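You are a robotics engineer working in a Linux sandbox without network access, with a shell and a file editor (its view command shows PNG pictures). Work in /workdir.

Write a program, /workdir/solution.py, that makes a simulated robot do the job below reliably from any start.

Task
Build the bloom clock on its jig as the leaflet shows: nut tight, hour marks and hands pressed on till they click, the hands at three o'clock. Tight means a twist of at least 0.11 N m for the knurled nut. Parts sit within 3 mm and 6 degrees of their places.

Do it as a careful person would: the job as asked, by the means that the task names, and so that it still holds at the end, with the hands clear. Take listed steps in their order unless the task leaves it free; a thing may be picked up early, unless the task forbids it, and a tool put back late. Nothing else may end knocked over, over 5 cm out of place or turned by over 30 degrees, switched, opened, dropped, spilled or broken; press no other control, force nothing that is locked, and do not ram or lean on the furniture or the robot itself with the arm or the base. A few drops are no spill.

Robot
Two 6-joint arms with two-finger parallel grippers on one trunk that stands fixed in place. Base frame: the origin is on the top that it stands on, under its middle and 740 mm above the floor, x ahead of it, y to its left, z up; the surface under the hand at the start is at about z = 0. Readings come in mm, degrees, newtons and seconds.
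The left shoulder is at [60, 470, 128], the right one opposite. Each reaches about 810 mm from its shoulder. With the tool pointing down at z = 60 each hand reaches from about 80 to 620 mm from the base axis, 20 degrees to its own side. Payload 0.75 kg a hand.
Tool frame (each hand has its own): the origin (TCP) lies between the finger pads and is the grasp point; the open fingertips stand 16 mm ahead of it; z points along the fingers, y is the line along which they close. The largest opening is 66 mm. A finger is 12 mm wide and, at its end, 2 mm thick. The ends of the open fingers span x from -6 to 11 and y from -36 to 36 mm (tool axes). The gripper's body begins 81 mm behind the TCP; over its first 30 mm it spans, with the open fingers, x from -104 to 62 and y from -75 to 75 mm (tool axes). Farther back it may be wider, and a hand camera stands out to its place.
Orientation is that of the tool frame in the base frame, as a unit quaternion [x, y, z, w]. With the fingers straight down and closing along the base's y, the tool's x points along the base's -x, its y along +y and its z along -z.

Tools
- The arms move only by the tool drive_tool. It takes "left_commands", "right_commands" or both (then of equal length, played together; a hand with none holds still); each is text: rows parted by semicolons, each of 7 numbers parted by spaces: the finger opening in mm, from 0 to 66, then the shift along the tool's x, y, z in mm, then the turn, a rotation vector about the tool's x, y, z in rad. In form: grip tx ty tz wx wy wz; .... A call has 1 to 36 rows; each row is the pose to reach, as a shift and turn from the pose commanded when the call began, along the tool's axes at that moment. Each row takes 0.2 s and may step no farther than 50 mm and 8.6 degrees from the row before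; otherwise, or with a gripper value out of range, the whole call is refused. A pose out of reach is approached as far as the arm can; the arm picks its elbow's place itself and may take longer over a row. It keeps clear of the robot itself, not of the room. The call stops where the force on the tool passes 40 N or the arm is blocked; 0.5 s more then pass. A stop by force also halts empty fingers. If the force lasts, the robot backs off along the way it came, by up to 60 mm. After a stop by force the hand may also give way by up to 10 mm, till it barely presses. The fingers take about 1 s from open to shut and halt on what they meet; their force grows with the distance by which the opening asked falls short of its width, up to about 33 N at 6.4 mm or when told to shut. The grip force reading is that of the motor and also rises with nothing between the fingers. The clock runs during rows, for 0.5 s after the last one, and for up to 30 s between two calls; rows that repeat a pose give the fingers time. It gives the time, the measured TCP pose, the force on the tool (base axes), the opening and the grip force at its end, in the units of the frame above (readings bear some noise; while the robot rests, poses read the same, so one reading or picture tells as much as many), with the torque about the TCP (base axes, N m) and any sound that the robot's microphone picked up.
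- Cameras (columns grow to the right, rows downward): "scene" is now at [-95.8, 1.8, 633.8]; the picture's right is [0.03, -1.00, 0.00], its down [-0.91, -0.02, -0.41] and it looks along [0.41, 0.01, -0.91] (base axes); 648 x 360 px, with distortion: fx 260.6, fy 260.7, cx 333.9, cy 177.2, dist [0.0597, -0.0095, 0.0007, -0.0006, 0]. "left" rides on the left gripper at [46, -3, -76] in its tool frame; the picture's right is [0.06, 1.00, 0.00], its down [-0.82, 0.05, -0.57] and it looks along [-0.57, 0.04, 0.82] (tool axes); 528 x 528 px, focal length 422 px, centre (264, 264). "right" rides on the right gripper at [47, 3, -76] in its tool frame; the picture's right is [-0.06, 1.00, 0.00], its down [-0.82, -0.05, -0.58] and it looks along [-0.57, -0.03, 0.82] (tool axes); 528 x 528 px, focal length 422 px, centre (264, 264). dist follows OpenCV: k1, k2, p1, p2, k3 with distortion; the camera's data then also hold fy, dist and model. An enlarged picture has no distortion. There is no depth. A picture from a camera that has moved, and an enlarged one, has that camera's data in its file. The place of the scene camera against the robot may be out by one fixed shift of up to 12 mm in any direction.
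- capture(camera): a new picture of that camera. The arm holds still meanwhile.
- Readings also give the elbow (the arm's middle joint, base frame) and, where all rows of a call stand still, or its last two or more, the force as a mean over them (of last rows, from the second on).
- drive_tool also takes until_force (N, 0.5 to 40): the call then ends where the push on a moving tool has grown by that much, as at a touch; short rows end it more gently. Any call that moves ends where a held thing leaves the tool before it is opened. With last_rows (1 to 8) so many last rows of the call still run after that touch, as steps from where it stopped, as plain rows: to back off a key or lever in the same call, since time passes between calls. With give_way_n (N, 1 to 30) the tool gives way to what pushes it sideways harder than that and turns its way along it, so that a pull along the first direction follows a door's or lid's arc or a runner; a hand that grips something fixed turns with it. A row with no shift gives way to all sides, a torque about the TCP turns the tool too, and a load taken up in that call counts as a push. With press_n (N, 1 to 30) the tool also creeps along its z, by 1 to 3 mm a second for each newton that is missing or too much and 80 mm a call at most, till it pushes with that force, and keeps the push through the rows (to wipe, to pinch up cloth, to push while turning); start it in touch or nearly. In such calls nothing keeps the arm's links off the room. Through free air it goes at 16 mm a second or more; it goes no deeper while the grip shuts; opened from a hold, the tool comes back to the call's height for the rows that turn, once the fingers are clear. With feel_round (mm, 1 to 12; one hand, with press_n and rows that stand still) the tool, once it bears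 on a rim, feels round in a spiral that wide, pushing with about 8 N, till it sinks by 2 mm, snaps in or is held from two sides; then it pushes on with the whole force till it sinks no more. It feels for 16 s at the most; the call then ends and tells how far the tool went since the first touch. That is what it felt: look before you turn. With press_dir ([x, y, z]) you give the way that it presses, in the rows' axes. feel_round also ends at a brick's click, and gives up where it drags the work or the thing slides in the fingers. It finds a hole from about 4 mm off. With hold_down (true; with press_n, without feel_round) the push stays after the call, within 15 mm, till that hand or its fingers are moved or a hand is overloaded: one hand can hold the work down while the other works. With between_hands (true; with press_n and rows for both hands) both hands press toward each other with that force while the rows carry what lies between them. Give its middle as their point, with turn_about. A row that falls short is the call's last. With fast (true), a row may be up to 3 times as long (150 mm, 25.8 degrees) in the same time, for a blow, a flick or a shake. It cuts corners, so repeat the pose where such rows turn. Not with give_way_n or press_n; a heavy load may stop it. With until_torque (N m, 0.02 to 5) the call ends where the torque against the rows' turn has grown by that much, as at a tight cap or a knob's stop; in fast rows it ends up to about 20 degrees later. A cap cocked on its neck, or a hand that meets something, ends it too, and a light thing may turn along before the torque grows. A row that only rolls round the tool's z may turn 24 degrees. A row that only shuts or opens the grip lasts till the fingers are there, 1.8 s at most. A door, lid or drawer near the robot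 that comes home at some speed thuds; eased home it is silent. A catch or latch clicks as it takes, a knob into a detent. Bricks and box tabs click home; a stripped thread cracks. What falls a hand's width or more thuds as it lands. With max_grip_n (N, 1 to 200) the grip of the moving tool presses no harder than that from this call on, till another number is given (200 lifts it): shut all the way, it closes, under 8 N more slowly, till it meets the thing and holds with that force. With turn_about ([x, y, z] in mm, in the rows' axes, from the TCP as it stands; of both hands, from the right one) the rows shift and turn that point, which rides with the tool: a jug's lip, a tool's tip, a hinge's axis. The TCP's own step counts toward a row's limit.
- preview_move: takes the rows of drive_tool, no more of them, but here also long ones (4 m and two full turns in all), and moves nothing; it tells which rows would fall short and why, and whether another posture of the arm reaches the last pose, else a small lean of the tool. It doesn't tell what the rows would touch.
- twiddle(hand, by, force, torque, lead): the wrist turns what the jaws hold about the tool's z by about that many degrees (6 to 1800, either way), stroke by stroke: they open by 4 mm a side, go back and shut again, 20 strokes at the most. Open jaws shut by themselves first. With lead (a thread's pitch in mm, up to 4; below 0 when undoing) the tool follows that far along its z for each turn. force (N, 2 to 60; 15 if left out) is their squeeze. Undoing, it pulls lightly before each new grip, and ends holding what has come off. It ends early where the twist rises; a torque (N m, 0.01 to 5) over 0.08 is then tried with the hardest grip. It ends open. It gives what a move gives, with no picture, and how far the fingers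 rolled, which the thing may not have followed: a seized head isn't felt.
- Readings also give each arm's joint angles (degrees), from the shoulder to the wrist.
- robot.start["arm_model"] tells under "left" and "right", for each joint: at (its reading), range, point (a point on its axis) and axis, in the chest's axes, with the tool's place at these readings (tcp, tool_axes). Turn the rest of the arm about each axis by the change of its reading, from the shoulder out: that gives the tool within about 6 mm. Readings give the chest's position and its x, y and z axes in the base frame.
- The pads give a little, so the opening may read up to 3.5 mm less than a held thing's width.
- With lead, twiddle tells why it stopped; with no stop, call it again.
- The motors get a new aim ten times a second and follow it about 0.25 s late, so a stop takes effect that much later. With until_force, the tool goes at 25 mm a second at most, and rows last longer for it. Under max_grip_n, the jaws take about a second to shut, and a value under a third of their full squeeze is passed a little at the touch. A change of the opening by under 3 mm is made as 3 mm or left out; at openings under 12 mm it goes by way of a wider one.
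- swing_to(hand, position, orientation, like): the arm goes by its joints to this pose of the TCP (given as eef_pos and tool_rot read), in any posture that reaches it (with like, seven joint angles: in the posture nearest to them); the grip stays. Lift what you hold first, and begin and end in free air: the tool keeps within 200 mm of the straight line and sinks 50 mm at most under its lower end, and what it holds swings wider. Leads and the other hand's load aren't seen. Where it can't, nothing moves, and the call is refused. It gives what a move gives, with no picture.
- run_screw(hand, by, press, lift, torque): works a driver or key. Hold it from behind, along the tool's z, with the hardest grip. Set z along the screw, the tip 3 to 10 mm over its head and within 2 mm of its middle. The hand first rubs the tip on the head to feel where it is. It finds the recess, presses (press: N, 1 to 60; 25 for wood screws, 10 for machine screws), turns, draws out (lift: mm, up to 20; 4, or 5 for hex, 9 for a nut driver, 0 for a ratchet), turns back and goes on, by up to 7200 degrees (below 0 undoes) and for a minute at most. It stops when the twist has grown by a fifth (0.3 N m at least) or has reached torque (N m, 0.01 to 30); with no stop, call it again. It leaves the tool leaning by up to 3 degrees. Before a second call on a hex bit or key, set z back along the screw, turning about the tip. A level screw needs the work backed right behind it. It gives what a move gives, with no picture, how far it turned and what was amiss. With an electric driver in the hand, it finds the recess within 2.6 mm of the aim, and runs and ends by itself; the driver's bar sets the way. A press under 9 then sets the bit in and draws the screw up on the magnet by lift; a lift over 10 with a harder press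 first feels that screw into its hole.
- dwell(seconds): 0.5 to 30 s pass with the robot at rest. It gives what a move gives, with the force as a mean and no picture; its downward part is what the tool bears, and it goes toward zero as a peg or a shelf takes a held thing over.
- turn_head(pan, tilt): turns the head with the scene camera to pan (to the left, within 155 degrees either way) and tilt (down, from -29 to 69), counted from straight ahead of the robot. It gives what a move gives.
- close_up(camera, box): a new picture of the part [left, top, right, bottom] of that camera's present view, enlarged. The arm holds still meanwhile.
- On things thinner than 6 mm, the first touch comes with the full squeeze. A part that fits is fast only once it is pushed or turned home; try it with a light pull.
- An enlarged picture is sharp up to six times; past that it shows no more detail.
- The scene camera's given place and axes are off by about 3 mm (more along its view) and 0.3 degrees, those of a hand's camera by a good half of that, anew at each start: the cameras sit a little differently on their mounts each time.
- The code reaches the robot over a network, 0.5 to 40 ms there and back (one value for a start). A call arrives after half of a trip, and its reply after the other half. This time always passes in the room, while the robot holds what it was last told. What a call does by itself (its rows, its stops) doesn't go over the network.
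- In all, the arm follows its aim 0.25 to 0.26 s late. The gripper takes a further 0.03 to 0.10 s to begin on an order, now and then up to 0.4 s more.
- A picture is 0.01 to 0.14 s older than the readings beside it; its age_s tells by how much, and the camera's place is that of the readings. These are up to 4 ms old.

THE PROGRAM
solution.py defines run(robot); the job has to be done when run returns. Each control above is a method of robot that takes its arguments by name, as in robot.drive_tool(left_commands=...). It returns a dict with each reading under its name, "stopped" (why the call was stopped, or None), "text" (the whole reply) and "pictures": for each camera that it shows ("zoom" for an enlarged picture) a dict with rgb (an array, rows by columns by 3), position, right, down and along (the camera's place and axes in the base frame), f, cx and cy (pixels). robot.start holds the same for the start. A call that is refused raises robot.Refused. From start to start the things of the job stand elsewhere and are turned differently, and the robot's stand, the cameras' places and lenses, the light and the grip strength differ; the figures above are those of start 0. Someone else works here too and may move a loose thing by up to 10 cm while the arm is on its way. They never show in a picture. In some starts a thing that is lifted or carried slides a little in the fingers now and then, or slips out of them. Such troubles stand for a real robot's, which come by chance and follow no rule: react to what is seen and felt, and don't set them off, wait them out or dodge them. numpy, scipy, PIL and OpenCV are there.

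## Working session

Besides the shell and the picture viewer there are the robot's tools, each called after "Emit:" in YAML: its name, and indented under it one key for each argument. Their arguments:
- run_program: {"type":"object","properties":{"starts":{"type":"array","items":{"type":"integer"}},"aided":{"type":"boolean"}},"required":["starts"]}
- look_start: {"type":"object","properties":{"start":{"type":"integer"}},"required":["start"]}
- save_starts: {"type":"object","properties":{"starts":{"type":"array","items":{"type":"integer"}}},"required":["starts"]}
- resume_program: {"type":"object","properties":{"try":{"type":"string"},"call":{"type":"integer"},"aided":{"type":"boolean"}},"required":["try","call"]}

Start 0 reads:
time: 0.0
left_eef_pos: [397.0, 470.2, 276.5]
left_tool_rot: [0.001, 1.0, -0.001, -0.004]
left_wrist_force: [1.3, 0.1, 0.0]
left_ft_torque: [0.02, 0.04, 0.0]
left_opening: 65.9
left_grasp_force: 0.0
left_joint angles: [-0.1, -3.3, 0.0, 84.6, 0.1, 99.3, -0.2]
left_elbow: [102.0, 470.0, 431.1]
right_eef_pos: [331.7, -400.6, 280.0]
right_tool_rot: [0.0, 1.0, -0.002, -0.004]
right_wrist_force: [0.0, 0.3, -0.1]
right_ft_torque: [-0.02, -0.02, -0.01]
right_opening: 65.9
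right_grasp_force: 0.1
right_joint angles: [14.5, -13.9, 0.0, 95.0, -0.1, 99.3, 14.4]
right_elbow: [46.1, -474.1, 433.8]
chest position: [0.0, 0.1, 127.9]
chest axes: [[1.0, -0.0002, 0.0], [0.0002, 1.0, 0.0], [0.0, 0.0, 1.0]]
head pan, tilt: [1.5, 66.1]
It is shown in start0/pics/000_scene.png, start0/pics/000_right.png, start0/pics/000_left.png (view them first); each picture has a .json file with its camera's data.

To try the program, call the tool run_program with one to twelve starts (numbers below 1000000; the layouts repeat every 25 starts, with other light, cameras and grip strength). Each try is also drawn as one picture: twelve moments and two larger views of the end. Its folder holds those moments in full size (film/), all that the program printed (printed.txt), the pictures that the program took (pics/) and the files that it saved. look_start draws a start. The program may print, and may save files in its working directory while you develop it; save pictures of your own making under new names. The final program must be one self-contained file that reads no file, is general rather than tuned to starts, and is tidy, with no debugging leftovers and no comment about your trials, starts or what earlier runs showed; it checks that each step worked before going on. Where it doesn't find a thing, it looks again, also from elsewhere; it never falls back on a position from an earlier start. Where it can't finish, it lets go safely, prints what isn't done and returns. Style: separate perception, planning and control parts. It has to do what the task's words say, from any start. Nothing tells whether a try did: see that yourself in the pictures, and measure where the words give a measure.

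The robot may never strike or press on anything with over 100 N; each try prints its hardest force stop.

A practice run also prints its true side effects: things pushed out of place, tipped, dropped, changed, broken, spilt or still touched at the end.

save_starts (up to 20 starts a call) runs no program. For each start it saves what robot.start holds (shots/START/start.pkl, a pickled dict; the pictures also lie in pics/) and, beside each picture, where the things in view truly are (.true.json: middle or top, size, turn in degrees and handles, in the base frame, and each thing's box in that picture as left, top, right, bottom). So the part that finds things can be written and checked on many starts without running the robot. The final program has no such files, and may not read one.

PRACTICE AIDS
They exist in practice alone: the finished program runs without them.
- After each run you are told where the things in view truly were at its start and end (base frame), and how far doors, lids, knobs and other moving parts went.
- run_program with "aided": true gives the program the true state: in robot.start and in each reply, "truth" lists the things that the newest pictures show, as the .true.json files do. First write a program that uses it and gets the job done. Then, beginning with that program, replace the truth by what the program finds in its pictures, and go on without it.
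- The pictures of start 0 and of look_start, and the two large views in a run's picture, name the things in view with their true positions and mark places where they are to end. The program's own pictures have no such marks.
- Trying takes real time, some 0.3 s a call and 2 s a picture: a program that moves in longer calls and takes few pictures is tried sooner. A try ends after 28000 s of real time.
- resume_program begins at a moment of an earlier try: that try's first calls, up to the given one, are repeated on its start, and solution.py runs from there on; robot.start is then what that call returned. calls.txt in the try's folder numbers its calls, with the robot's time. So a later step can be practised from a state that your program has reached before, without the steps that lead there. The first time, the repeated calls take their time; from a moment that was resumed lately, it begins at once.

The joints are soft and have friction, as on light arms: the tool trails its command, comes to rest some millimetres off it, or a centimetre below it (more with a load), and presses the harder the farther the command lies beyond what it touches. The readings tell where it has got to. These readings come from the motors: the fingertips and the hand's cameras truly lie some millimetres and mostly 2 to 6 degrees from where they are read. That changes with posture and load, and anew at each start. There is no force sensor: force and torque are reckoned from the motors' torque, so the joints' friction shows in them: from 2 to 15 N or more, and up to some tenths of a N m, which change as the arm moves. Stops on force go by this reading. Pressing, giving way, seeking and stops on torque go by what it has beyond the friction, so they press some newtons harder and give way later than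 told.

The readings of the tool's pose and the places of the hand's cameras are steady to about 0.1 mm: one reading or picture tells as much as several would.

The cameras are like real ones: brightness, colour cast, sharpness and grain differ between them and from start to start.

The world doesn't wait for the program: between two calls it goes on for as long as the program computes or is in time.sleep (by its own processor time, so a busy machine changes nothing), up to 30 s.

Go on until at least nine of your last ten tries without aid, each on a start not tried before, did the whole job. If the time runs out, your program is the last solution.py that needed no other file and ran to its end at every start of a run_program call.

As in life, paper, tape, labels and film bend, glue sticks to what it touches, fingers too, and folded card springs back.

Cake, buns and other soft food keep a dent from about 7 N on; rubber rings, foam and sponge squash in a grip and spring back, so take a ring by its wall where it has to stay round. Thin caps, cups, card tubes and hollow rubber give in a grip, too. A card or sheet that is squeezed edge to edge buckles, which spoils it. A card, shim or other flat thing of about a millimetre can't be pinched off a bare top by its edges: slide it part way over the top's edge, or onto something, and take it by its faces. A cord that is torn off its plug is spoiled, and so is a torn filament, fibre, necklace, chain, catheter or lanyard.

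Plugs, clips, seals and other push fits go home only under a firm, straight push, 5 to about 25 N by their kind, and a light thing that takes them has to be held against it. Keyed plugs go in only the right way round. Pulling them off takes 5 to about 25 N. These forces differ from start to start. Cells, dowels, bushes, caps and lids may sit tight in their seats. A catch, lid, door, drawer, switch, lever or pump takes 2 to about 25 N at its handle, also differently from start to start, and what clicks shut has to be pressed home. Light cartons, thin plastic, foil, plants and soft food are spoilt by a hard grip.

```bash
cd /workdir; ls -laR . | head -50; for f in start0/pics/*.json; do echo $f; cat $f; echo; done; nproc; free -g; python3 -V; python3 -c "import cv2, scipy, numpy; print(cv2.__version__, scipy.__version__, numpy.__version__)"
```

```text
.:
total 16
drwxr-xr-x  4 agent agent 4096 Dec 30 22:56 .
drwxr-xr-x 22 root  root  4096 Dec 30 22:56 ..
drwxr-xr-x  2 agent agent 4096 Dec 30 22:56 pics
drwxr-xr-x  3 agent agent 4096 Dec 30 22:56 start0

./pics:
total 8
drwxr-xr-x 2 agent agent 4096 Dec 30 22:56 .
drwxr-xr-x 4 agent agent 4096 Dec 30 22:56 ..

./start0:
total 12
drwxr-xr-x 3 agent agent 4096 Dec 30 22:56 .
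drwxr-xr-x 4 agent agent 4096 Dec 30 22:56 ..
drwxr-xr-x 2 agent agent 4096 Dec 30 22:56 pics

./start0/pics:
total 980
drwxr-xr-x 2 agent agent   4096 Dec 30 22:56 .
drwxr-xr-x 3 agent agent   4096 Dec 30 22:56 ..
-rw-r--r-- 1 agent agent    193 Jan  1  1970 000_left.json
-rw-r--r-- 1 agent agent 324602 Jan  1  1970 000_left.png
-rw-r--r-- 1 agent agent    196 Jan  1  1970 000_right.json
-rw-r--r-- 1 agent agent 341948 Jan  1  1970 000_right.png
-rw-r--r-- 1 agent agent    270 Jan  1  1970 000_scene.json
-rw-r--r-- 1 agent agent 309655 Jan  1  1970 000_scene.png
start0/pics/000_left.json
{"position": [350.3, 467.6, 352.8], "right": [-0.0587, 0.9983, -0.001], "down": [0.8228, 0.0489, 0.5663], "along": [0.5653, 0.0325, -0.8242], "f": 422.0, "cx": 264.0, "cy": 264.0, "age_s": 0.1}
start0/pics/000_right.json
{"position": [285.5, -396.4, 355.9], "right": [0.0594, 0.9982, -0.005], "down": [0.8209, -0.0459, 0.5693], "along": [0.568, -0.0379, -0.8221], "f": 422.0, "cx": 264.0, "cy": 264.0, "age_s": 0.105}
start0/pics/000_scene.json
{"position": [-95.8, 1.8, 633.8], "right": [0.0263, -0.9997, 0.0], "down": [-0.9139, -0.024, -0.4053], "along": [0.4051, 0.0107, -0.9142], "f": 260.6, "cx": 333.9, "cy": 177.2, "fy": 260.7, "dist": [0.0597, -0.0095, 0.0007, -0.0006, 0], "model": "radial", "age_s": 0.12}
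2
               total        used        free      shared  buff/cache   available
Mem:               3           0           3           0           0           3
Swap:              0           0           0
Python 3.13.15
4.12.0 1.16.1 2.3.5
```

View /workdir/start0/pics/000_scene.png

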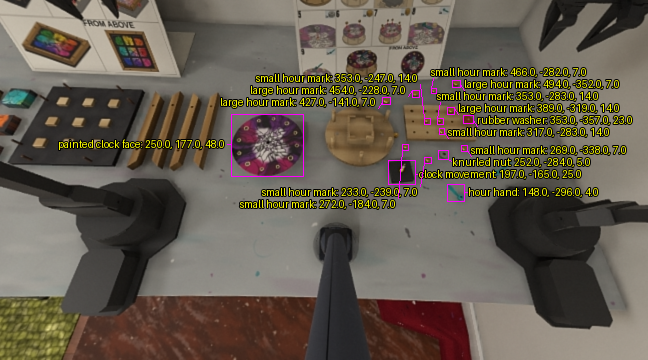

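View /workdir/start0/pics/000_right.png

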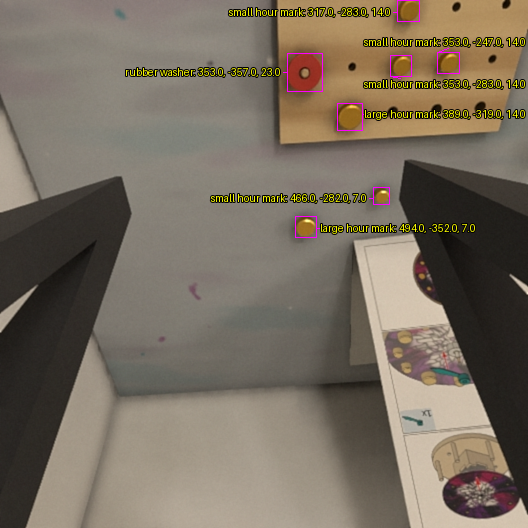

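View /workdir/start0/pics/000_left.png

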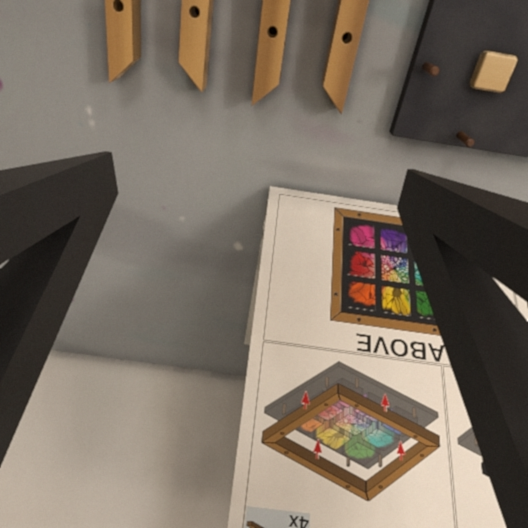

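Emit:
save_starts:
  starts: [0,1,2,3,4,5,6,7,8,9,10,11,12,13,14,15,16,17,18,19]

```text
shots/0: start.pkl, pics/000_scene.true.json, pics/000_right.true.json, pics/000_left.true.json
shots/1: start.pkl, pics/000_scene.true.json, pics/000_right.true.json, pics/000_left.true.json
shots/2: start.pkl, pics/000_scene.true.json, pics/000_right.true.json, pics/000_left.true.json
shots/3: start.pkl, pics/000_scene.true.json, pics/000_right.true.json, pics/000_left.true.json
shots/4: start.pkl, pics/000_scene.true.json, pics/000_right.true.json, pics/000_left.true.json
shots/5: start.pkl, pics/000_scene.true.json, pics/000_right.true.json, pics/000_left.true.json
shots/6: start.pkl, pics/000_scene.true.json, pics/000_right.true.json, pics/000_left.true.json
shots/7: start.pkl, pics/000_scene.true.json, pics/000_right.true.json, pics/000_left.true.json
shots/8: start.pkl, pics/000_scene.true.json, pics/000_right.true.json, pics/000_left.true.json
shots/9: start.pkl, pics/000_scene.true.json, pics/000_right.true.json, pics/000_left.true.json
shots/10: start.pkl, pics/000_scene.true.json, pics/000_right.true.json, pics/000_left.true.json
shots/11: start.pkl, pics/000_scene.true.json, pics/000_right.true.json, pics/000_left.true.json
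shots/12: start.pkl, pics/000_scene.true.json, pics/000_right.true.json, pics/000_left.true.json
shots/13: start.pkl, pics/000_scene.true.json, pics/000_right.true.json, pics/000_left.true.json
shots/14: start.pkl, pics/000_scene.true.json, pics/000_right.true.json, pics/000_left.true.json
shots/15: start.pkl, pics/000_scene.true.json, pics/000_right.true.json, pics/000_left.true.json
shots/16: start.pkl, pics/000_scene.true.json, pics/000_right.true.json, pics/000_left.true.json
shots/17: start.pkl, pics/000_scene.true.json, pics/000_right.true.json, pics/000_left.true.json
shots/18: start.pkl, pics/000_scene.true.json, pics/000_right.true.json, pics/000_left.true.json
shots/19: start.pkl, pics/000_scene.true.json, pics/000_right.true.json, pics/000_left.true.json
```

```bash
cd /workdir; ls -R shots | head -40; ls pics | head
```

```text
shots:
0
1
10
11
12
13
14
15
16
17
18
19
2
3
4
5
6
7
8
9

shots/0:
pics
start.pkl

shots/0/pics:
000_left.json
000_left.png
000_left.true.json
000_right.json
000_right.png
000_right.true.json
000_scene.json
000_scene.png
000_scene.true.json

shots/1:
pics
start.pkl
```

```bash
cd /workdir; cat shots/0/pics/000_scene.true.json; echo; python3 -c "
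import pickle
s=pickle.load(open('shots/0/start.pkl','rb'))
for k,v in s.items():
    if k=='pictures':
        for c,p in v.items(): print(c,{a:(b if a!='rgb' else b.shape) for a,b in p.items()})
    else: print(k,':',v)
"
```

```text
{"time_s": 0.0, "things": [{"name": "clock movement", "centre": [197.0, -165.0, 25.0], "size": [56.0, 56.0, 50.0], "yaw": 7.0, "tilt": 0, "foot_top_z": [0.0, 50.0], "box": [388, 160, 415, 184]}, {"name": "rubber washer", "centre": [353.0, -357.0, 23.0], "size": [26.0, 26.0, 3.0], "yaw": -90.0, "tilt": 0, "foot_top_z": [21.0, 24.0], "box": [463, 115, 473, 123]}, {"name": "painted clock face", "centre": [250.0, 177.0, 48.0], "size": [180.0, 180.0, 6.0], "yaw": -124.0, "tilt": 0, "foot_top_z": [45.0, 51.0], "box": [231, 114, 303, 176]}, {"name": "knurled nut", "centre": [252.0, -284.0, 5.0], "size": [22.0, 22.0, 9.0], "yaw": -14.0, "tilt": 0, "foot_top_z": [0.0, 9.0], "box": [438, 150, 448, 159]}, {"name": "large hour mark", "centre": [427.0, -141.0, 7.0], "size": [19.0, 19.0, 14.0], "yaw": -92.0, "tilt": 0, "foot_top_z": [0.0, 14.0], "box": [382, 97, 390, 104]}, {"name": "small hour mark", "centre": [233.0, -239.0, 7.0], "size": [13.0, 13.0, 14.0], "yaw": -153.0, "tilt": 0, "foot_top_z": [0.0, 14.0], "box": [424, 157, 431, 163]}, {"name": "large hour mark", "centre": [454.0, -228.0, 7.0], "size": [19.0, 19.0, 14.0], "yaw": -1.0, "tilt": 0, "foot_top_z": [0.0, 14.0], "box": [412, 90, 419, 97]}, {"name": "small hour mark", "centre": [317.0, -283.0, 14.0], "size": [13.0, 13.0, 14.0], "yaw": -90.0, "tilt": 0, "foot_top_z": [7.0, 21.0], "box": [439, 128, 444, 134]}, {"name": "small hour mark", "centre": [269.0, -338.0, 7.0], "size": [13.0, 13.0, 14.0], "yaw": -66.0, "tilt": 0, "foot_top_z": [0.0, 14.0], "box": [461, 145, 467, 151]}, {"name": "large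 hour mark", "centre": [494.0, -352.0, 7.0], "size": [19.0, 19.0, 14.0], "yaw": 22.0, "tilt": 0, "foot_top_z": [0.0, 14.0], "box": [452, 80, 460, 87]}, {"name": "small hour mark", "centre": [272.0, -184.0, 7.0], "size": [13.0, 13.0, 14.0], "yaw": 124.0, "tilt": 0, "foot_top_z": [0.0, 14.0], "box": [402, 144, 408, 150]}, {"name": "small hour mark", "centre": [353.0, -247.0, 14.0], "size": [13.0, 13.0, 14.0], "yaw": -90.0, "tilt": 0, "foot_top_z": [7.0, 21.0], "box": [424, 118, 430, 124]}, {"name": "large hour mark", "centre": [389.0, -319.0, 14.0], "size": [19.0, 19.0, 14.0], "yaw": -90.0, "tilt": 0, "foot_top_z": [7.0, 21.0], "box": [447, 107, 454, 114]}, {"name": "small hour mark", "centre": [353.0, -283.0, 14.0], "size": [13.0, 13.0, 14.0], "yaw": -90.0, "tilt": 0, "foot_top_z": [7.0, 21.0], "box": [437, 118, 443, 124]}, {"name": "small hour mark", "centre": [466.0, -282.0, 7.0], "size": [13.0, 13.0, 14.0], "yaw": -144.0, "tilt": 0, "foot_top_z": [0.0, 14.0], "box": [431, 88, 436, 93]}, {"name": "hour hand", "centre": [148.0, -296.0, 4.0], "size": [54.0, 14.0, 8.0], "yaw": 35.0, "tilt": 0, "foot_top_z": [0.0, 8.0], "box": [447, 184, 464, 201]}]}
stopped : None
text : time: 0.0
left_eef_pos: [397.0, 470.2, 276.5]
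left_tool_rot: [0.001, 1.0, -0.001, -0.004]
left_wrist_force: [1.3, 0.1, 0.0]
left_ft_torque: [0.02, 0.04, 0.0]
left_opening: 65.9
left_grasp_force: 0.0
left_joint angles: [-0.1, -3.3, 0.0, 84.6, 0.1, 99.3, -0.2]
left_elbow: [102.0, 470.0, 431.1]
right_eef_pos: [331.7, -400.6, 280.0]
right_tool_rot: [0.0, 1.0, -0.002, -0.004]
right_wrist_force: [0.0, 0.3, -0.1]
right_ft_torque: [-0.02, -0.02, -0.01]
right_opening: 65.9
right_grasp_force: 0.1
right_joint angles: [14.5, -13.9, 0.0, 95.0, -0.1, 99.3, 14.4]
right_elbow: [46.1, -474.1, 433.8]
chest position: [0.0, 0.1, 127.9]
chest axes: [[1.0, -0.0002, 0.0], [0.0002, 1.0, 0.0], [0.0, 0.0, 1.0]]
head pan, tilt: [1.5, 66.1]
time : 0.0
left_eef_pos : [397.0, 470.2, 276.5]
left_tool_rot : [0.001, 1.0, -0.001, -0.004]
left_wrist_force : [1.3, 0.1, 0.0]
left_ft_torque : [0.02, 0.04, 0.0]
left_opening : 65.9
left_grasp_force : 0.0
left_joint angles : [-0.1, -3.3, 0.0, 84.6, 0.1, 99.3, -0.2]
left_elbow : [102.0, 470.0, 431.1]
right_eef_pos : [331.7, -400.6, 280.0]
right_tool_rot : [0.0, 1.0, -0.002, -0.004]
right_wrist_force : [0.0, 0.3, -0.1]
right_ft_torque : [-0.02, -0.02, -0.01]
right_opening : 65.9
right_grasp_force : 0.1
right_joint angles : [14.5, -13.9, 0.0, 95.0, -0.1, 99.3, 14.4]
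right_elbow : [46.1, -474.1, 433.8]
chest position : [0.0, 0.1, 127.9]
chest axes : [[1.0, -0.0002, 0.0], [0.0002, 1.0, 0.0], [0.0, 0.0, 1.0]]
head pan, tilt : [1.5, 66.1]
scene {'position': array([-95.8,   1.8, 633.8]), 'right': array([ 0.0263, -0.9997,  0.    ]), 'down': array([-0.9139, -0.024 , -0.4053]), 'along': array([ 0.4051,  0.0107, -0.9142]), 'f': 260.6, 'cx': 333.9, 'cy': 177.2, 'fy': 260.7, 'dist': array([ 0.0597, -0.0095,  0.0007, -0.0006,  0.    ]), 'model': 'radial', 'age_s': 0.12, 'rgb': (360, 648, 3)}
right {'position': array([ 285.5, -396.4,  355.9]), 'right': array([ 0.0594,  0.9982, -0.005 ]), 'down': array([ 0.8209, -0.0459,  0.5693]), 'along': array([ 0.568 , -0.0379, -0.8221]), 'f': 422.0, 'cx': 264.0, 'cy': 264.0, 'age_s': 0.105, 'rgb': (528, 528, 3)}
left {'position': array([350.3, 467.6, 352.8]), 'right': array([-0.0587,  0.9983, -0.001 ]), 'down': array([0.8228, 0.0489, 0.5663]), 'along': array([ 0.5653,  0.0325, -0.8242]), 'f': 422.0, 'cx': 264.0, 'cy': 264.0, 'age_s': 0.1, 'rgb': (528, 528, 3)}
arm_model : {'left': {'at': [-0.09, -3.27, 0.0, 84.6, 0.07, 99.26, -0.17], 'range': [[-175.0, 175.0], [-104.0, 70.0], [0.0, 0.0], [2.0, 178.0], [-175.0, 175.0], [-105.0, 126.0], [-175.0, 175.0]], 'point': [[60.0, 470.0, -48.0], [60.0, 470.0, 0.0], [60.0, 470.0, 0.0], [102.3, 470.1, 302.9], [300.1, 470.4, 333.1], [398.9, 470.5, 348.2], [397.8, 470.4, 243.4]], 'axis': [[0.0, 0.0, -1.0], [-0.0015, 1.0, 0.0], [0.0, 0.0, 0.0], [-0.0015, 1.0, 0.0], [-0.9886, -0.0015, -0.1507], [-0.0014, 1.0, -0.0011], [0.0103, 0.0011, 0.9999]], 'slides': [False, False, False, False, False, False, False], 'tcp': [396.9, 470.3, 148.4], 'tool_axes': [[-1.0, 0.0008, 0.0095], [0.0008, 1.0, -0.0012], [-0.0095, -0.0011, -1.0]]}, 'right': {'at': [14.47, -13.93, 0.0, 95.04, -0.13, 99.33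, 14.38], 'range': [[-175.0, 175.0], [-104.0, 70.0], [0.0, 0.0], [2.0, 178.0], [-175.0, 175.0], [-105.0, 126.0], [-175.0, 175.0]], 'point': [[60.0, -470.0, -48.0], [60.0, -470.0, 0.0], [60.0, -470.0, 0.0], [46.0, -473.6, 305.5], [237.4, -424.2, 336.4], [333.0, -399.6, 351.9], [332.3, -400.0, 247.2]], 'axis': [[0.0, 0.0, 1.0], [-0.2498, 0.9683, 0.0], [0.0, 0.0, 0.0], [-0.2498, 0.9683, 0.0], [0.9567, 0.2468, 0.1545], [-0.2495, 0.9684, -0.0022], [-0.0069, -0.0041, -1.0]], 'slides': [False, False, False, False, False, False, False], 'tcp': [331.7, -400.4, 152.2], 'tool_axes': [[-1.0, -0.0004, 0.0061], [-0.0004, 1.0, -0.0041], [-0.0061, -0.0041, -1.0]]}}
```

```bash
cd /workdir; mkdir -p tmp; python3 -c "
import cv2,numpy as np
ims=[cv2.imread(f'shots/{i}/pics/000_scene.png') for i in range(20)]
for k in range(2):
    rows=[np.hstack(ims[k*10+2*r:k*10+2*r+2]) for r in range(5)]
    cv2.imwrite(f'tmp/scenes{k}.png',np.vstack(rows))
"
```

```text
(no output)
```

View /workdir/tmp/scenes0.png

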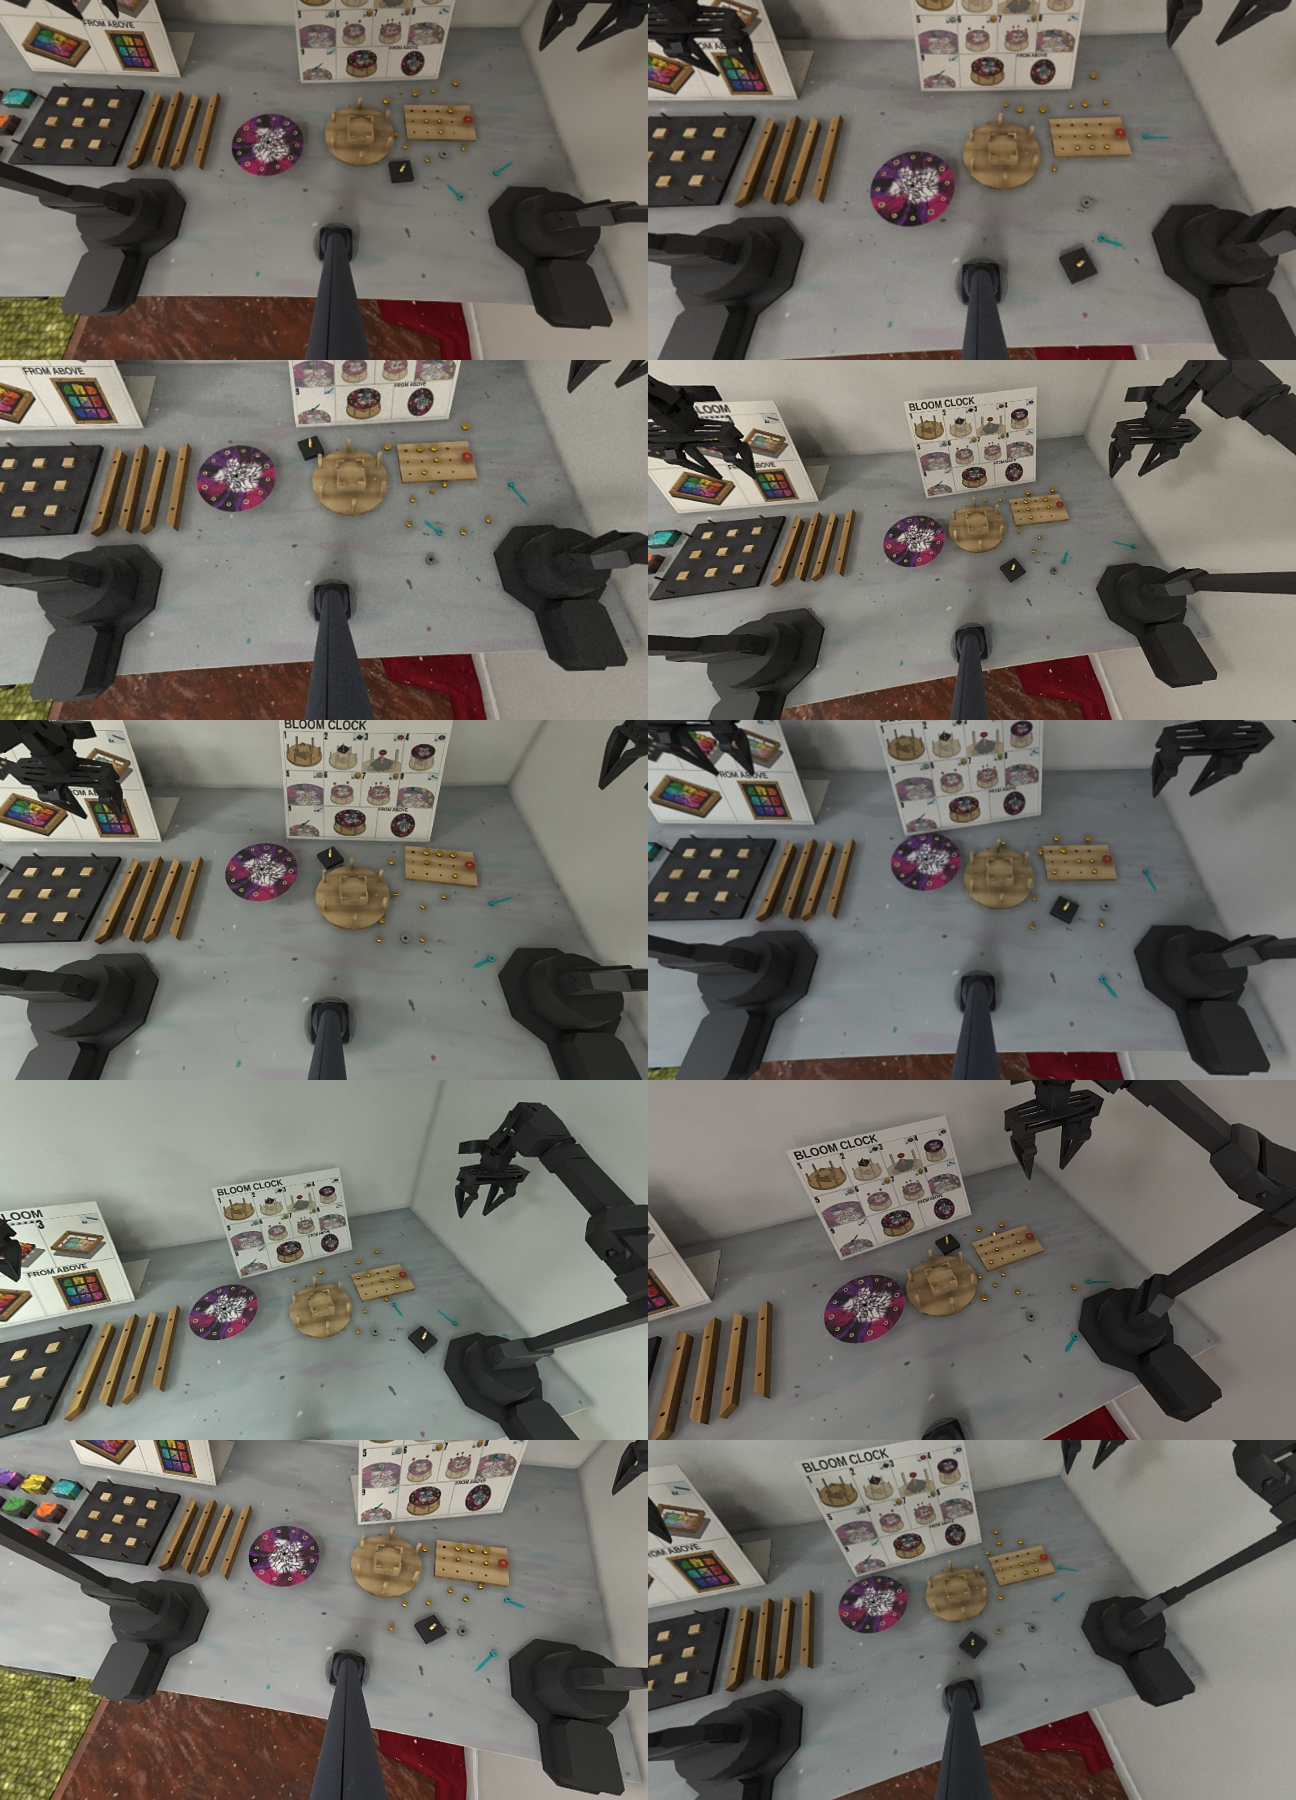

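View /workdir/tmp/scenes1.png

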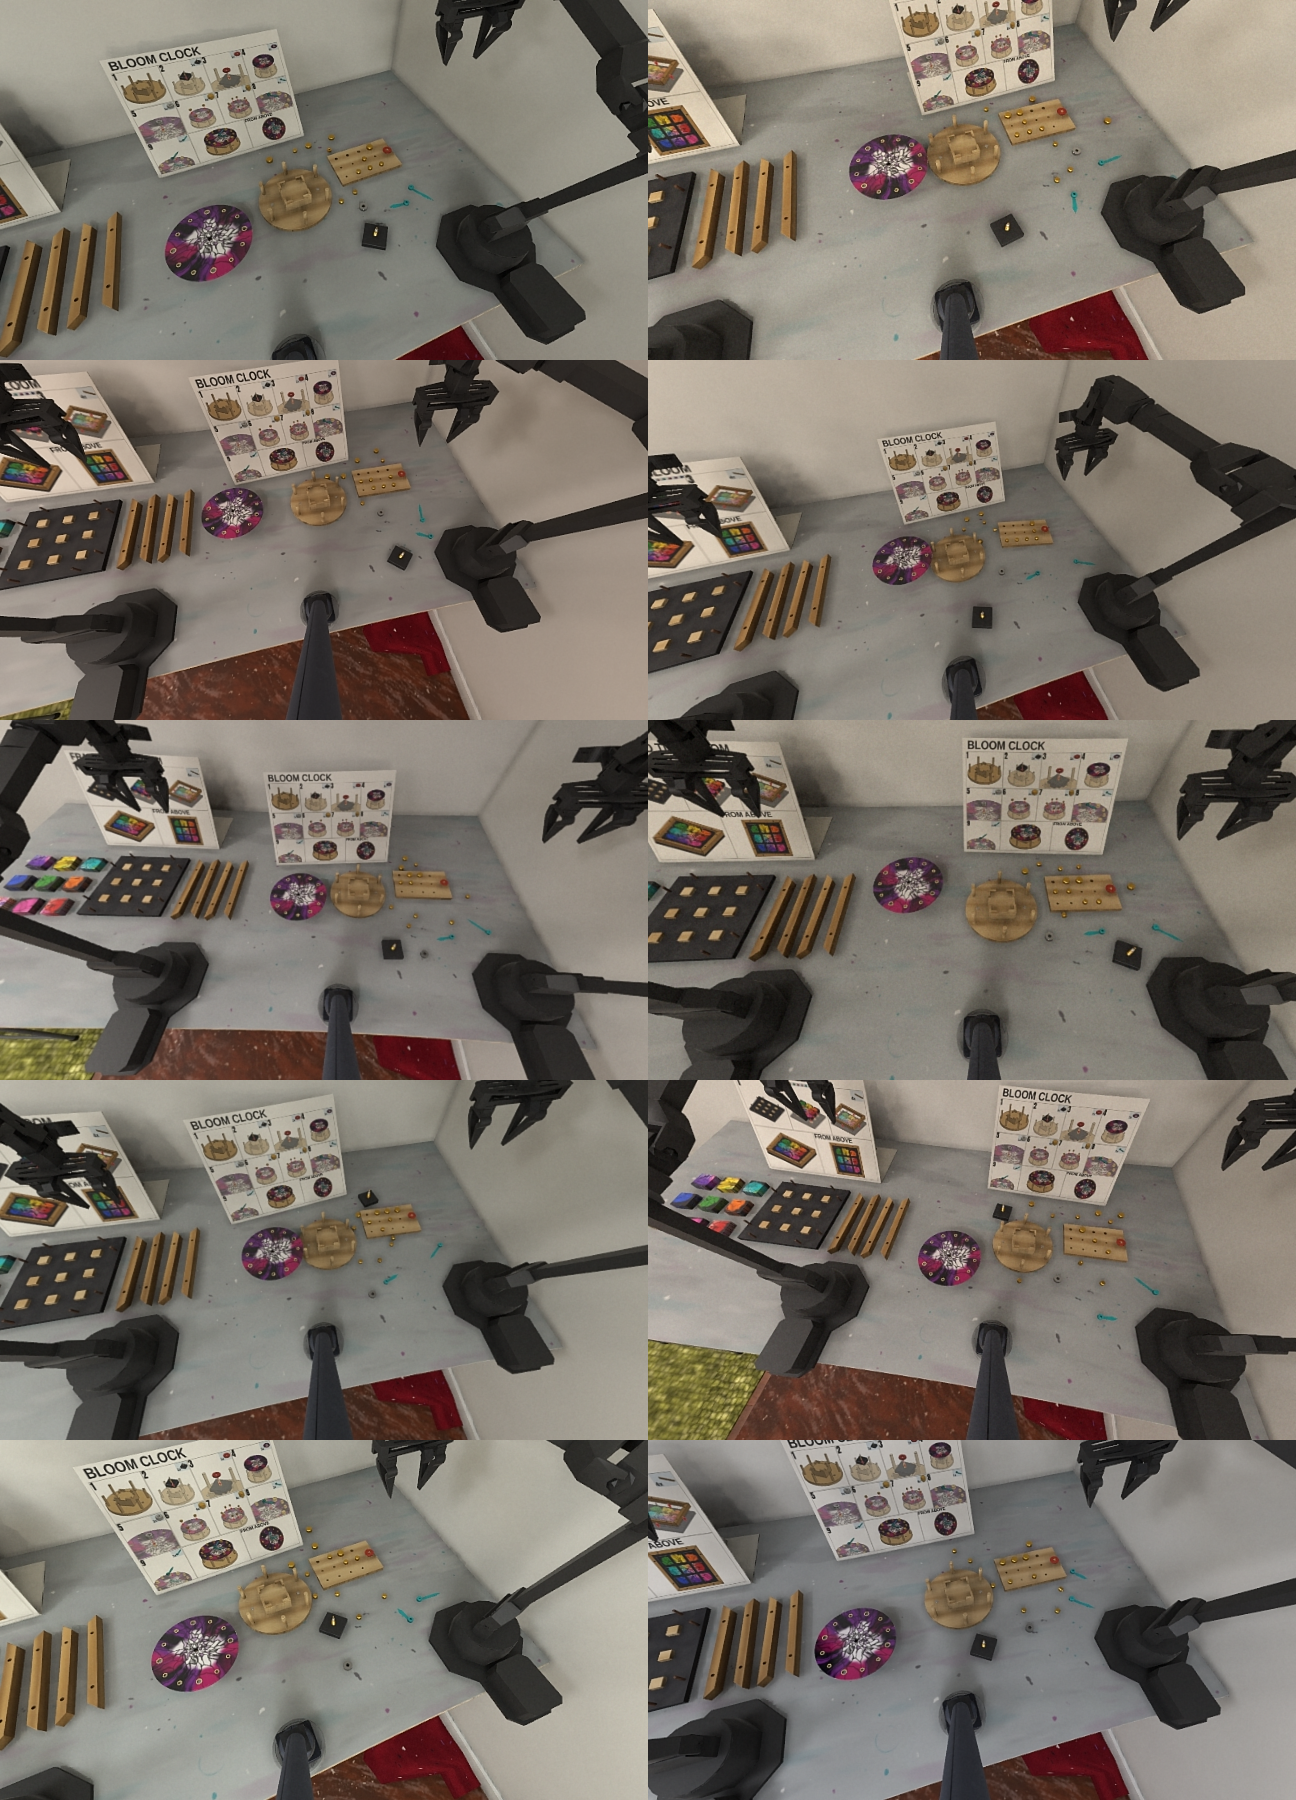

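```bash
cd /workdir; cat > solution.py <<'EOF'
import numpy as np, cv2
def save(n,p): cv2.imwrite(n+'.png', p['rgb'][:,:,::-1])
def run(robot):
    r=robot.turn_head(pan=-8,tilt=38)
    print(r['text']); print(r.keys(), r['pictures'].keys())
    r=robot.capture(camera='scene')
    print(r['text']); print({k:v for k,v in r['pictures']['scene'].items() if k!='rgb'})
    r=robot.close_up(camera='scene', box=[230,110,430,250])
    print(r['text']); print({k:(v if k!='rgb' else v.shape) for k,v in r['pictures']['zoom'].items()})
EOF
```

```text
(no output)
```

Emit:
run_program:
  starts: [0]

```text
start 0: the program ran to its end; ended at 1 s after 3 calls; force stops 0; side effects: none; picture: runs/002_start0/film.png
truly, at the start (base frame, mm): clock movement middle [197.0, -165.0, 25.0], turned 7.0 degrees; rubber washer middle [353.0, -357.0, 23.0], turned -90.0 degrees; painted clock face middle [250.0, 177.0, 48.0], turned -124.0 degrees; knurled nut middle [252.0, -284.0, 5.0], turned -14.0 degrees; large hour mark middle [427.0, -141.0, 7.0], turned -92.0 degrees; small hour mark middle [233.0, -239.0, 7.0], turned -153.0 degrees; large hour mark middle [454.0, -228.0, 7.0], turned -1.0 degrees; small hour mark middle [317.0, -283.0, 14.0], turned -90.0 degrees; small hour mark middle [269.0, -338.0, 7.0], turned -66.0 degrees; large hour mark middle [494.0, -352.0, 7.0], turned 22.0 degrees; small hour mark middle [272.0, -184.0, 7.0], turned 124.0 degrees; small hour mark middle [353.0, -247.0, 14.0], turned -90.0 degrees; large hour mark middle [389.0, -319.0, 14.0], turned -90.0 degrees; small hour mark middle [353.0, -283.0, 14.0], turned -90.0 degrees; small hour mark middle [466.0, -282.0, 7.0], turned -144.0 degrees; hour hand middle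 [148.0, -296.0, 4.0], turned 35.0 degrees
truly, at the end (base frame, mm): clock movement middle [197.0, -165.0, 25.0], turned 7.0 degrees; rubber washer middle [353.0, -357.0, 23.0], turned -90.0 degrees; painted clock face middle [250.0, 177.0, 48.0], turned -124.0 degrees; knurled nut middle [252.0, -284.0, 5.0], turned -14.0 degrees; large hour mark middle [427.0, -141.0, 7.0], turned -92.0 degrees; small hour mark middle [310.0, -161.0, 7.0], turned 172.0 degrees; small hour mark middle [233.0, -239.0, 7.0], turned -153.0 degrees; large hour mark middle [454.0, -228.0, 7.0], turned -1.0 degrees; small hour mark middle [317.0, -283.0, 14.0], turned -90.0 degrees; small hour mark middle [269.0, -338.0, 7.0], turned -66.0 degrees; large hour mark middle [494.0, -352.0, 7.0], turned 22.0 degrees; small hour mark middle [272.0, -184.0, 7.0], turned 124.0 degrees; small hour mark middle [353.0, -247.0, 14.0], turned -90.0 degrees; large hour mark middle [389.0, -319.0, 14.0], turned -90.0 degrees; small hour mark middle [353.0, -283.0, 14.0], turned -90.0 degrees; small hour mark middle [466.0, -282.0, 7.0], turned -144.0 degrees
time: 1.4
left_eef_pos: [396.9, 470.3, 276.4]
left_tool_rot: [0.0, 1.0, -0.001, -0.005]
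left_wrist_force: [3.0, 0.3, 2.5]
left_ft_torque: [-0.02, 0.2, -0.04]
left_opening: 65.9
left_grasp_force: 0.1
left_joint angles: [-0.1, -3.3, 0.0, 84.6, 0.1, 99.2, -0.2]
left_elbow: [102.0, 470.0, 431.1]
right_eef_pos: [331.8, -400.8, 280.0]
right_tool_rot: [0.0, 1.0, -0.003, -0.003]
right_wrist_force: [-2.5, 0.5, -3.2]
right_ft_torque: [0.0, -0.27, -0.05]
right_opening: 65.9
right_grasp_force: 0.1
right_joint angles: [14.5, -13.9, 0.0, 95.0, -0.2, 99.3, 14.4]
right_elbow: [46.1, -474.1, 433.8]
chest position: [0.0, 0.1, 127.9]
chest axes: [[1.0, 0.0, 0.0], [0.0, 1.0, 0.0], [0.0, 0.0, 1.0]]
head pan, tilt: [-8.0, 37.9]
dict_keys(['stopped', 'text', 'time', 'left_eef_pos', 'left_tool_rot', 'left_wrist_force', 'left_ft_torque', 'left_opening', 'left_grasp_force', 'left_joint angles', 'left_elbow', 'right_eef_pos', 'right_tool_rot', 'right_wrist_force', 'right_ft_torque', 'right_opening', 'right_grasp_force', 'right_joint angles', 'right_elbow', 'chest position', 'chest axes', 'head pan, tilt', 'pictures']) dict_keys([])
taken
{'position': array([-65.1, -13.4, 674. ]), 'right': array([-0.1398, -0.9902,  0.    ]), 'down': array([-0.6085,  0.0859, -0.7889]), 'along': array([ 0.7812, -0.1103, -0.6145]), 'f': 260.6, 'cx': 333.9, 'cy': 177.2, 'fy': 260.7, 'dist': array([ 0.0597, -0.0095,  0.0007, -0.0006,  0.    ]), 'model': 'radial', 'age_s': 0.093}
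2.58 times; it has an f, cx and cy of its own
{'position': array([-65.1, -13.4, 674. ]), 'right': array([-0.1399, -0.9902,  0.    ]), 'down': array([-0.6084,  0.0859, -0.7889]), 'along': array([ 0.7812, -0.1103, -0.6145]), 'f': 671.5, 'cx': 333.5, 'cy': 172.5, 'age_s': 0.113, 'rgb': (359, 648, 3)}
```

```bash
cd /workdir; ls -R runs; cat runs/002_start0/calls.txt; cat runs/002_start0/pics/*.json | head -c 1500
```

```text
runs:
002_start0

runs/002_start0:
calls.txt
film
film.png
pics
printed.txt
solution.py

runs/002_start0/film:
00_0s.png
01_0s.png
02_0s.png
03_1s.png
04_1s.png
05_1s.png
06_1s.png
07_1s.png
08_1s.png
09_1s.png
10_1s.png
11_1s.png

runs/002_start0/pics:
000_left.json
000_left.png
000_right.json
000_right.png
000_scene.json
000_scene.png
002_scene.json
002_scene.png
003_zoom.json
003_zoom.png
1 1.4 s turn_head
2 1.4 s capture
3 1.4 s close_up
{"position": [350.3, 467.6, 352.8], "right": [-0.0587, 0.9983, -0.001], "down": [0.8228, 0.0489, 0.5663], "along": [0.5653, 0.0325, -0.8242], "f": 422.0, "cx": 264.0, "cy": 264.0, "age_s": 0.1}{"position": [285.5, -396.4, 355.9], "right": [0.0594, 0.9982, -0.005], "down": [0.8209, -0.0459, 0.5693], "along": [0.568, -0.0379, -0.8221], "f": 422.0, "cx": 264.0, "cy": 264.0, "age_s": 0.105}{"position": [-95.8, 1.8, 633.8], "right": [0.0263, -0.9997, 0.0], "down": [-0.9139, -0.024, -0.4053], "along": [0.4051, 0.0107, -0.9142], "f": 260.6, "cx": 333.9, "cy": 177.2, "fy": 260.7, "dist": [0.0597, -0.0095, 0.0007, -0.0006, 0], "model": "radial", "age_s": 0.12}{"position": [-65.1, -13.4, 674.0], "right": [-0.1398, -0.9902, 0.0], "down": [-0.6085, 0.0859, -0.7889], "along": [0.7812, -0.1103, -0.6145], "f": 260.6, "cx": 333.9, "cy": 177.2, "fy": 260.7, "dist": [0.0597, -0.0095, 0.0007, -0.0006, 0], "model": "radial", "age_s":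 0.093}{"position": [-65.1, -13.4, 674.0], "right": [-0.1399, -0.9902, 0.0], "down": [-0.6084, 0.0859, -0.7889], "along": [0.7812, -0.1103, -0.6145], "f": 671.5, "cx": 333.5, "cy": 172.5, "age_s": 0.113}
```

View /workdir/runs/002_start0/film.png

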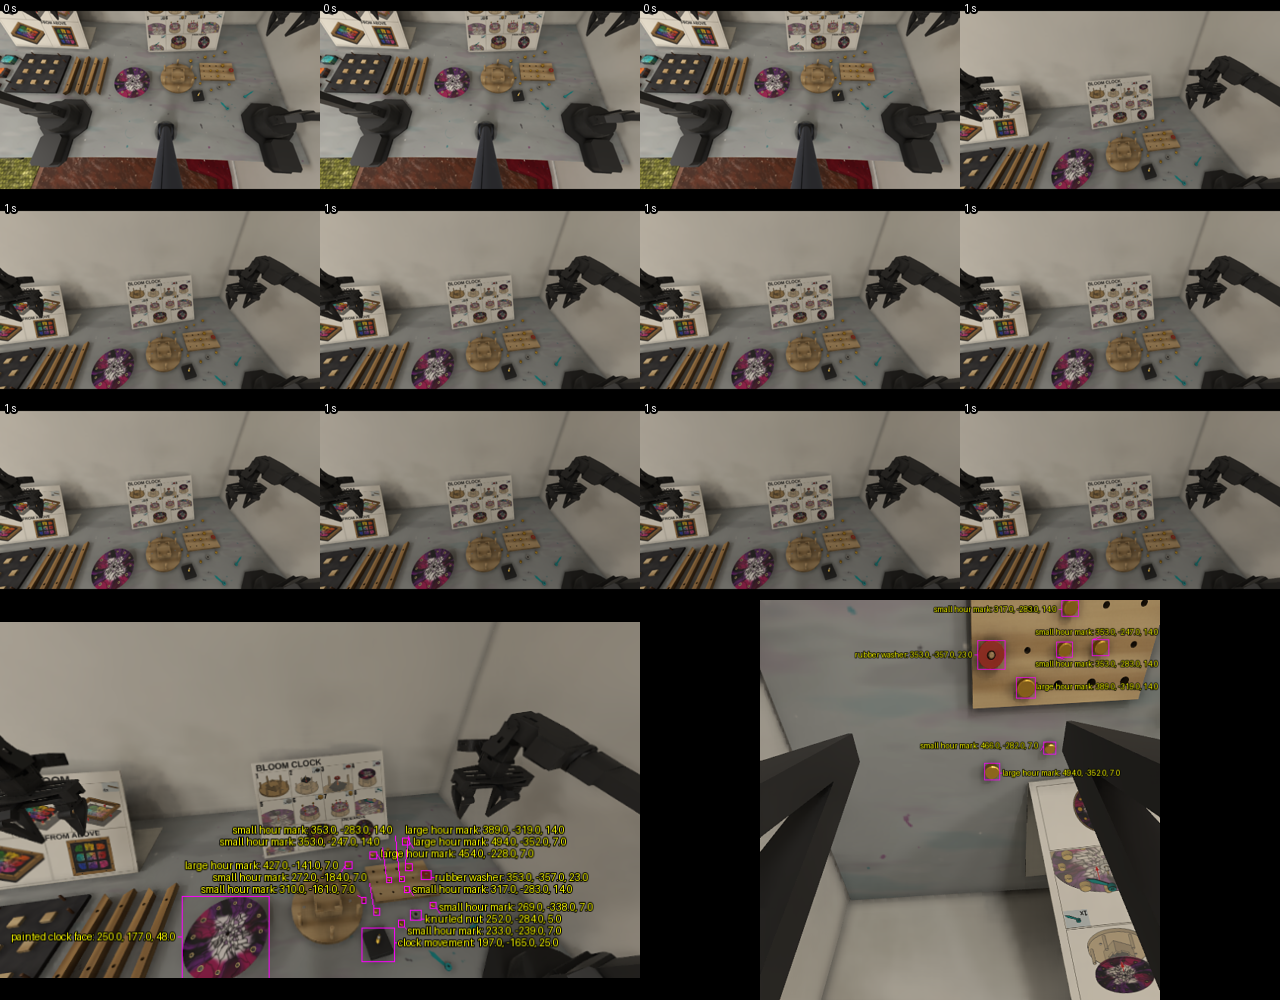

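```bash
cd /workdir; cat > solution.py <<'EOF'
import numpy as np, cv2
def run(robot):
    r=robot.turn_head(pan=-8,tilt=38)
    for box in ([250,135,340,185],[320,128,410,178],[255,165,345,215],[320,160,410,210],[260,190,350,240],[320,185,410,235]):
        r=robot.close_up(camera='scene', box=box)
        print(r['text'])
    r=robot.turn_head(pan=1.5,tilt=66)
    for box in ([310,95,425,170],[205,108,330,180],[395,90,485,145],[380,140,480,205],[440,150,530,205]):
        r=robot.close_up(camera='scene', box=box)
        print(r['text'])
EOF
```

```text
(no output)
```

Emit:
run_program:
  starts: [0]

```text
start 0: the program ran to its end; ended at 3 s after 13 calls; force stops 0; side effects: none; picture: runs/003_start0/film.png
truly, at the start (base frame, mm): clock movement middle [197.0, -165.0, 25.0], turned 7.0 degrees; rubber washer middle [353.0, -357.0, 23.0], turned -90.0 degrees; painted clock face middle [250.0, 177.0, 48.0], turned -124.0 degrees; knurled nut middle [252.0, -284.0, 5.0], turned -14.0 degrees; large hour mark middle [427.0, -141.0, 7.0], turned -92.0 degrees; small hour mark middle [233.0, -239.0, 7.0], turned -153.0 degrees; large hour mark middle [454.0, -228.0, 7.0], turned -1.0 degrees; small hour mark middle [317.0, -283.0, 14.0], turned -90.0 degrees; small hour mark middle [269.0, -338.0, 7.0], turned -66.0 degrees; large hour mark middle [494.0, -352.0, 7.0], turned 22.0 degrees; small hour mark middle [272.0, -184.0, 7.0], turned 124.0 degrees; small hour mark middle [353.0, -247.0, 14.0], turned -90.0 degrees; large hour mark middle [389.0, -319.0, 14.0], turned -90.0 degrees; small hour mark middle [353.0, -283.0, 14.0], turned -90.0 degrees; small hour mark middle [466.0, -282.0, 7.0], turned -144.0 degrees;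 hour hand middle [148.0, -296.0, 4.0], turned 35.0 degrees
truly, at the end (base frame, mm): clock movement middle [197.0, -165.0, 25.0], turned 7.0 degrees; rubber washer middle [353.0, -357.0, 23.0], turned -90.0 degrees; painted clock face middle [250.0, 177.0, 48.0], turned -124.0 degrees; knurled nut middle [252.0, -284.0, 5.0], turned -14.0 degrees; large hour mark middle [427.0, -141.0, 7.0], turned -92.0 degrees; small hour mark middle [310.0, -161.0, 7.0], turned 172.0 degrees; small hour mark middle [233.0, -239.0, 7.0], turned -153.0 degrees; large hour mark middle [454.0, -228.0, 7.0], turned -1.0 degrees; small hour mark middle [317.0, -283.0, 14.0], turned -90.0 degrees; small hour mark middle [269.0, -338.0, 7.0], turned -66.0 degrees; large hour mark middle [494.0, -352.0, 7.0], turned 22.0 degrees; small hour mark middle [272.0, -184.0, 7.0], turned 124.0 degrees; small hour mark middle [353.0, -247.0, 14.0], turned -90.0 degrees; large hour mark middle [389.0, -319.0, 14.0], turned -90.0 degrees; small hour mark middle [353.0, -283.0, 14.0], turned -90.0 degrees; small hour mark middle [466.0, -282.0, 7.0], turned -144.0 degrees
7.19 times; it has an f, cx and cy of its own
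7.20 times; it has an f, cx and cy of its own
7.19 times; it has an f, cx and cy of its own
7.19 times; it has an f, cx and cy of its own
7.20 times; it has an f, cx and cy of its own
7.20 times; it has an f, cx and cy of its own
4.82 times; it has an f, cx and cy of its own
5.01 times; it has an f, cx and cy of its own
6.56 times; it has an f, cx and cy of its own
5.54 times; it has an f, cx and cy of its own
6.60 times; it has an f, cx and cy of its own
```

```bash
cd /workdir; ls runs/003_start0/pics; python3 -c "
import cv2,numpy as np,glob
fs=sorted(glob.glob('runs/003_start0/pics/*zoom.png'))
ims=[cv2.imread(f) for f in fs]
print([i.shape for i in ims])
def pad(i):
    o=np.zeros((432,648,3),np.uint8); o[:i.shape[0],:i.shape[1]]=i[:432,:648]; return o
ims=[pad(i) for i in ims]+[np.zeros((432,648,3),np.uint8)]
cv2.imwrite('tmp/leaf.png',np.vstack([np.hstack(ims[2*r:2*r+2])[:365] for r in range(3)]))
cv2.imwrite('tmp/parts.png',np.vstack([np.hstack(ims[6+2*r:6+2*r+2]) for r in range(3)]))
"
```

```text
000_left.json
000_left.png
000_right.json
000_right.png
000_scene.json
000_scene.png
002_zoom.json
002_zoom.png
003_zoom.json
003_zoom.png
004_zoom.json
004_zoom.png
005_zoom.json
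005_zoom.png
006_zoom.json
006_zoom.png
007_zoom.json
007_zoom.png
009_zoom.json
009_zoom.png
010_zoom.json
010_zoom.png
011_zoom.json
011_zoom.png
012_zoom.json
012_zoom.png
013_zoom.json
013_zoom.png
[(359, 648, 3), (359, 648, 3), (359, 648, 3), (359, 648, 3), (359, 648, 3), (359, 648, 3), (359, 648, 3), (359, 648, 3), (359, 648, 3), (359, 648, 3), (359, 648, 3)]
```

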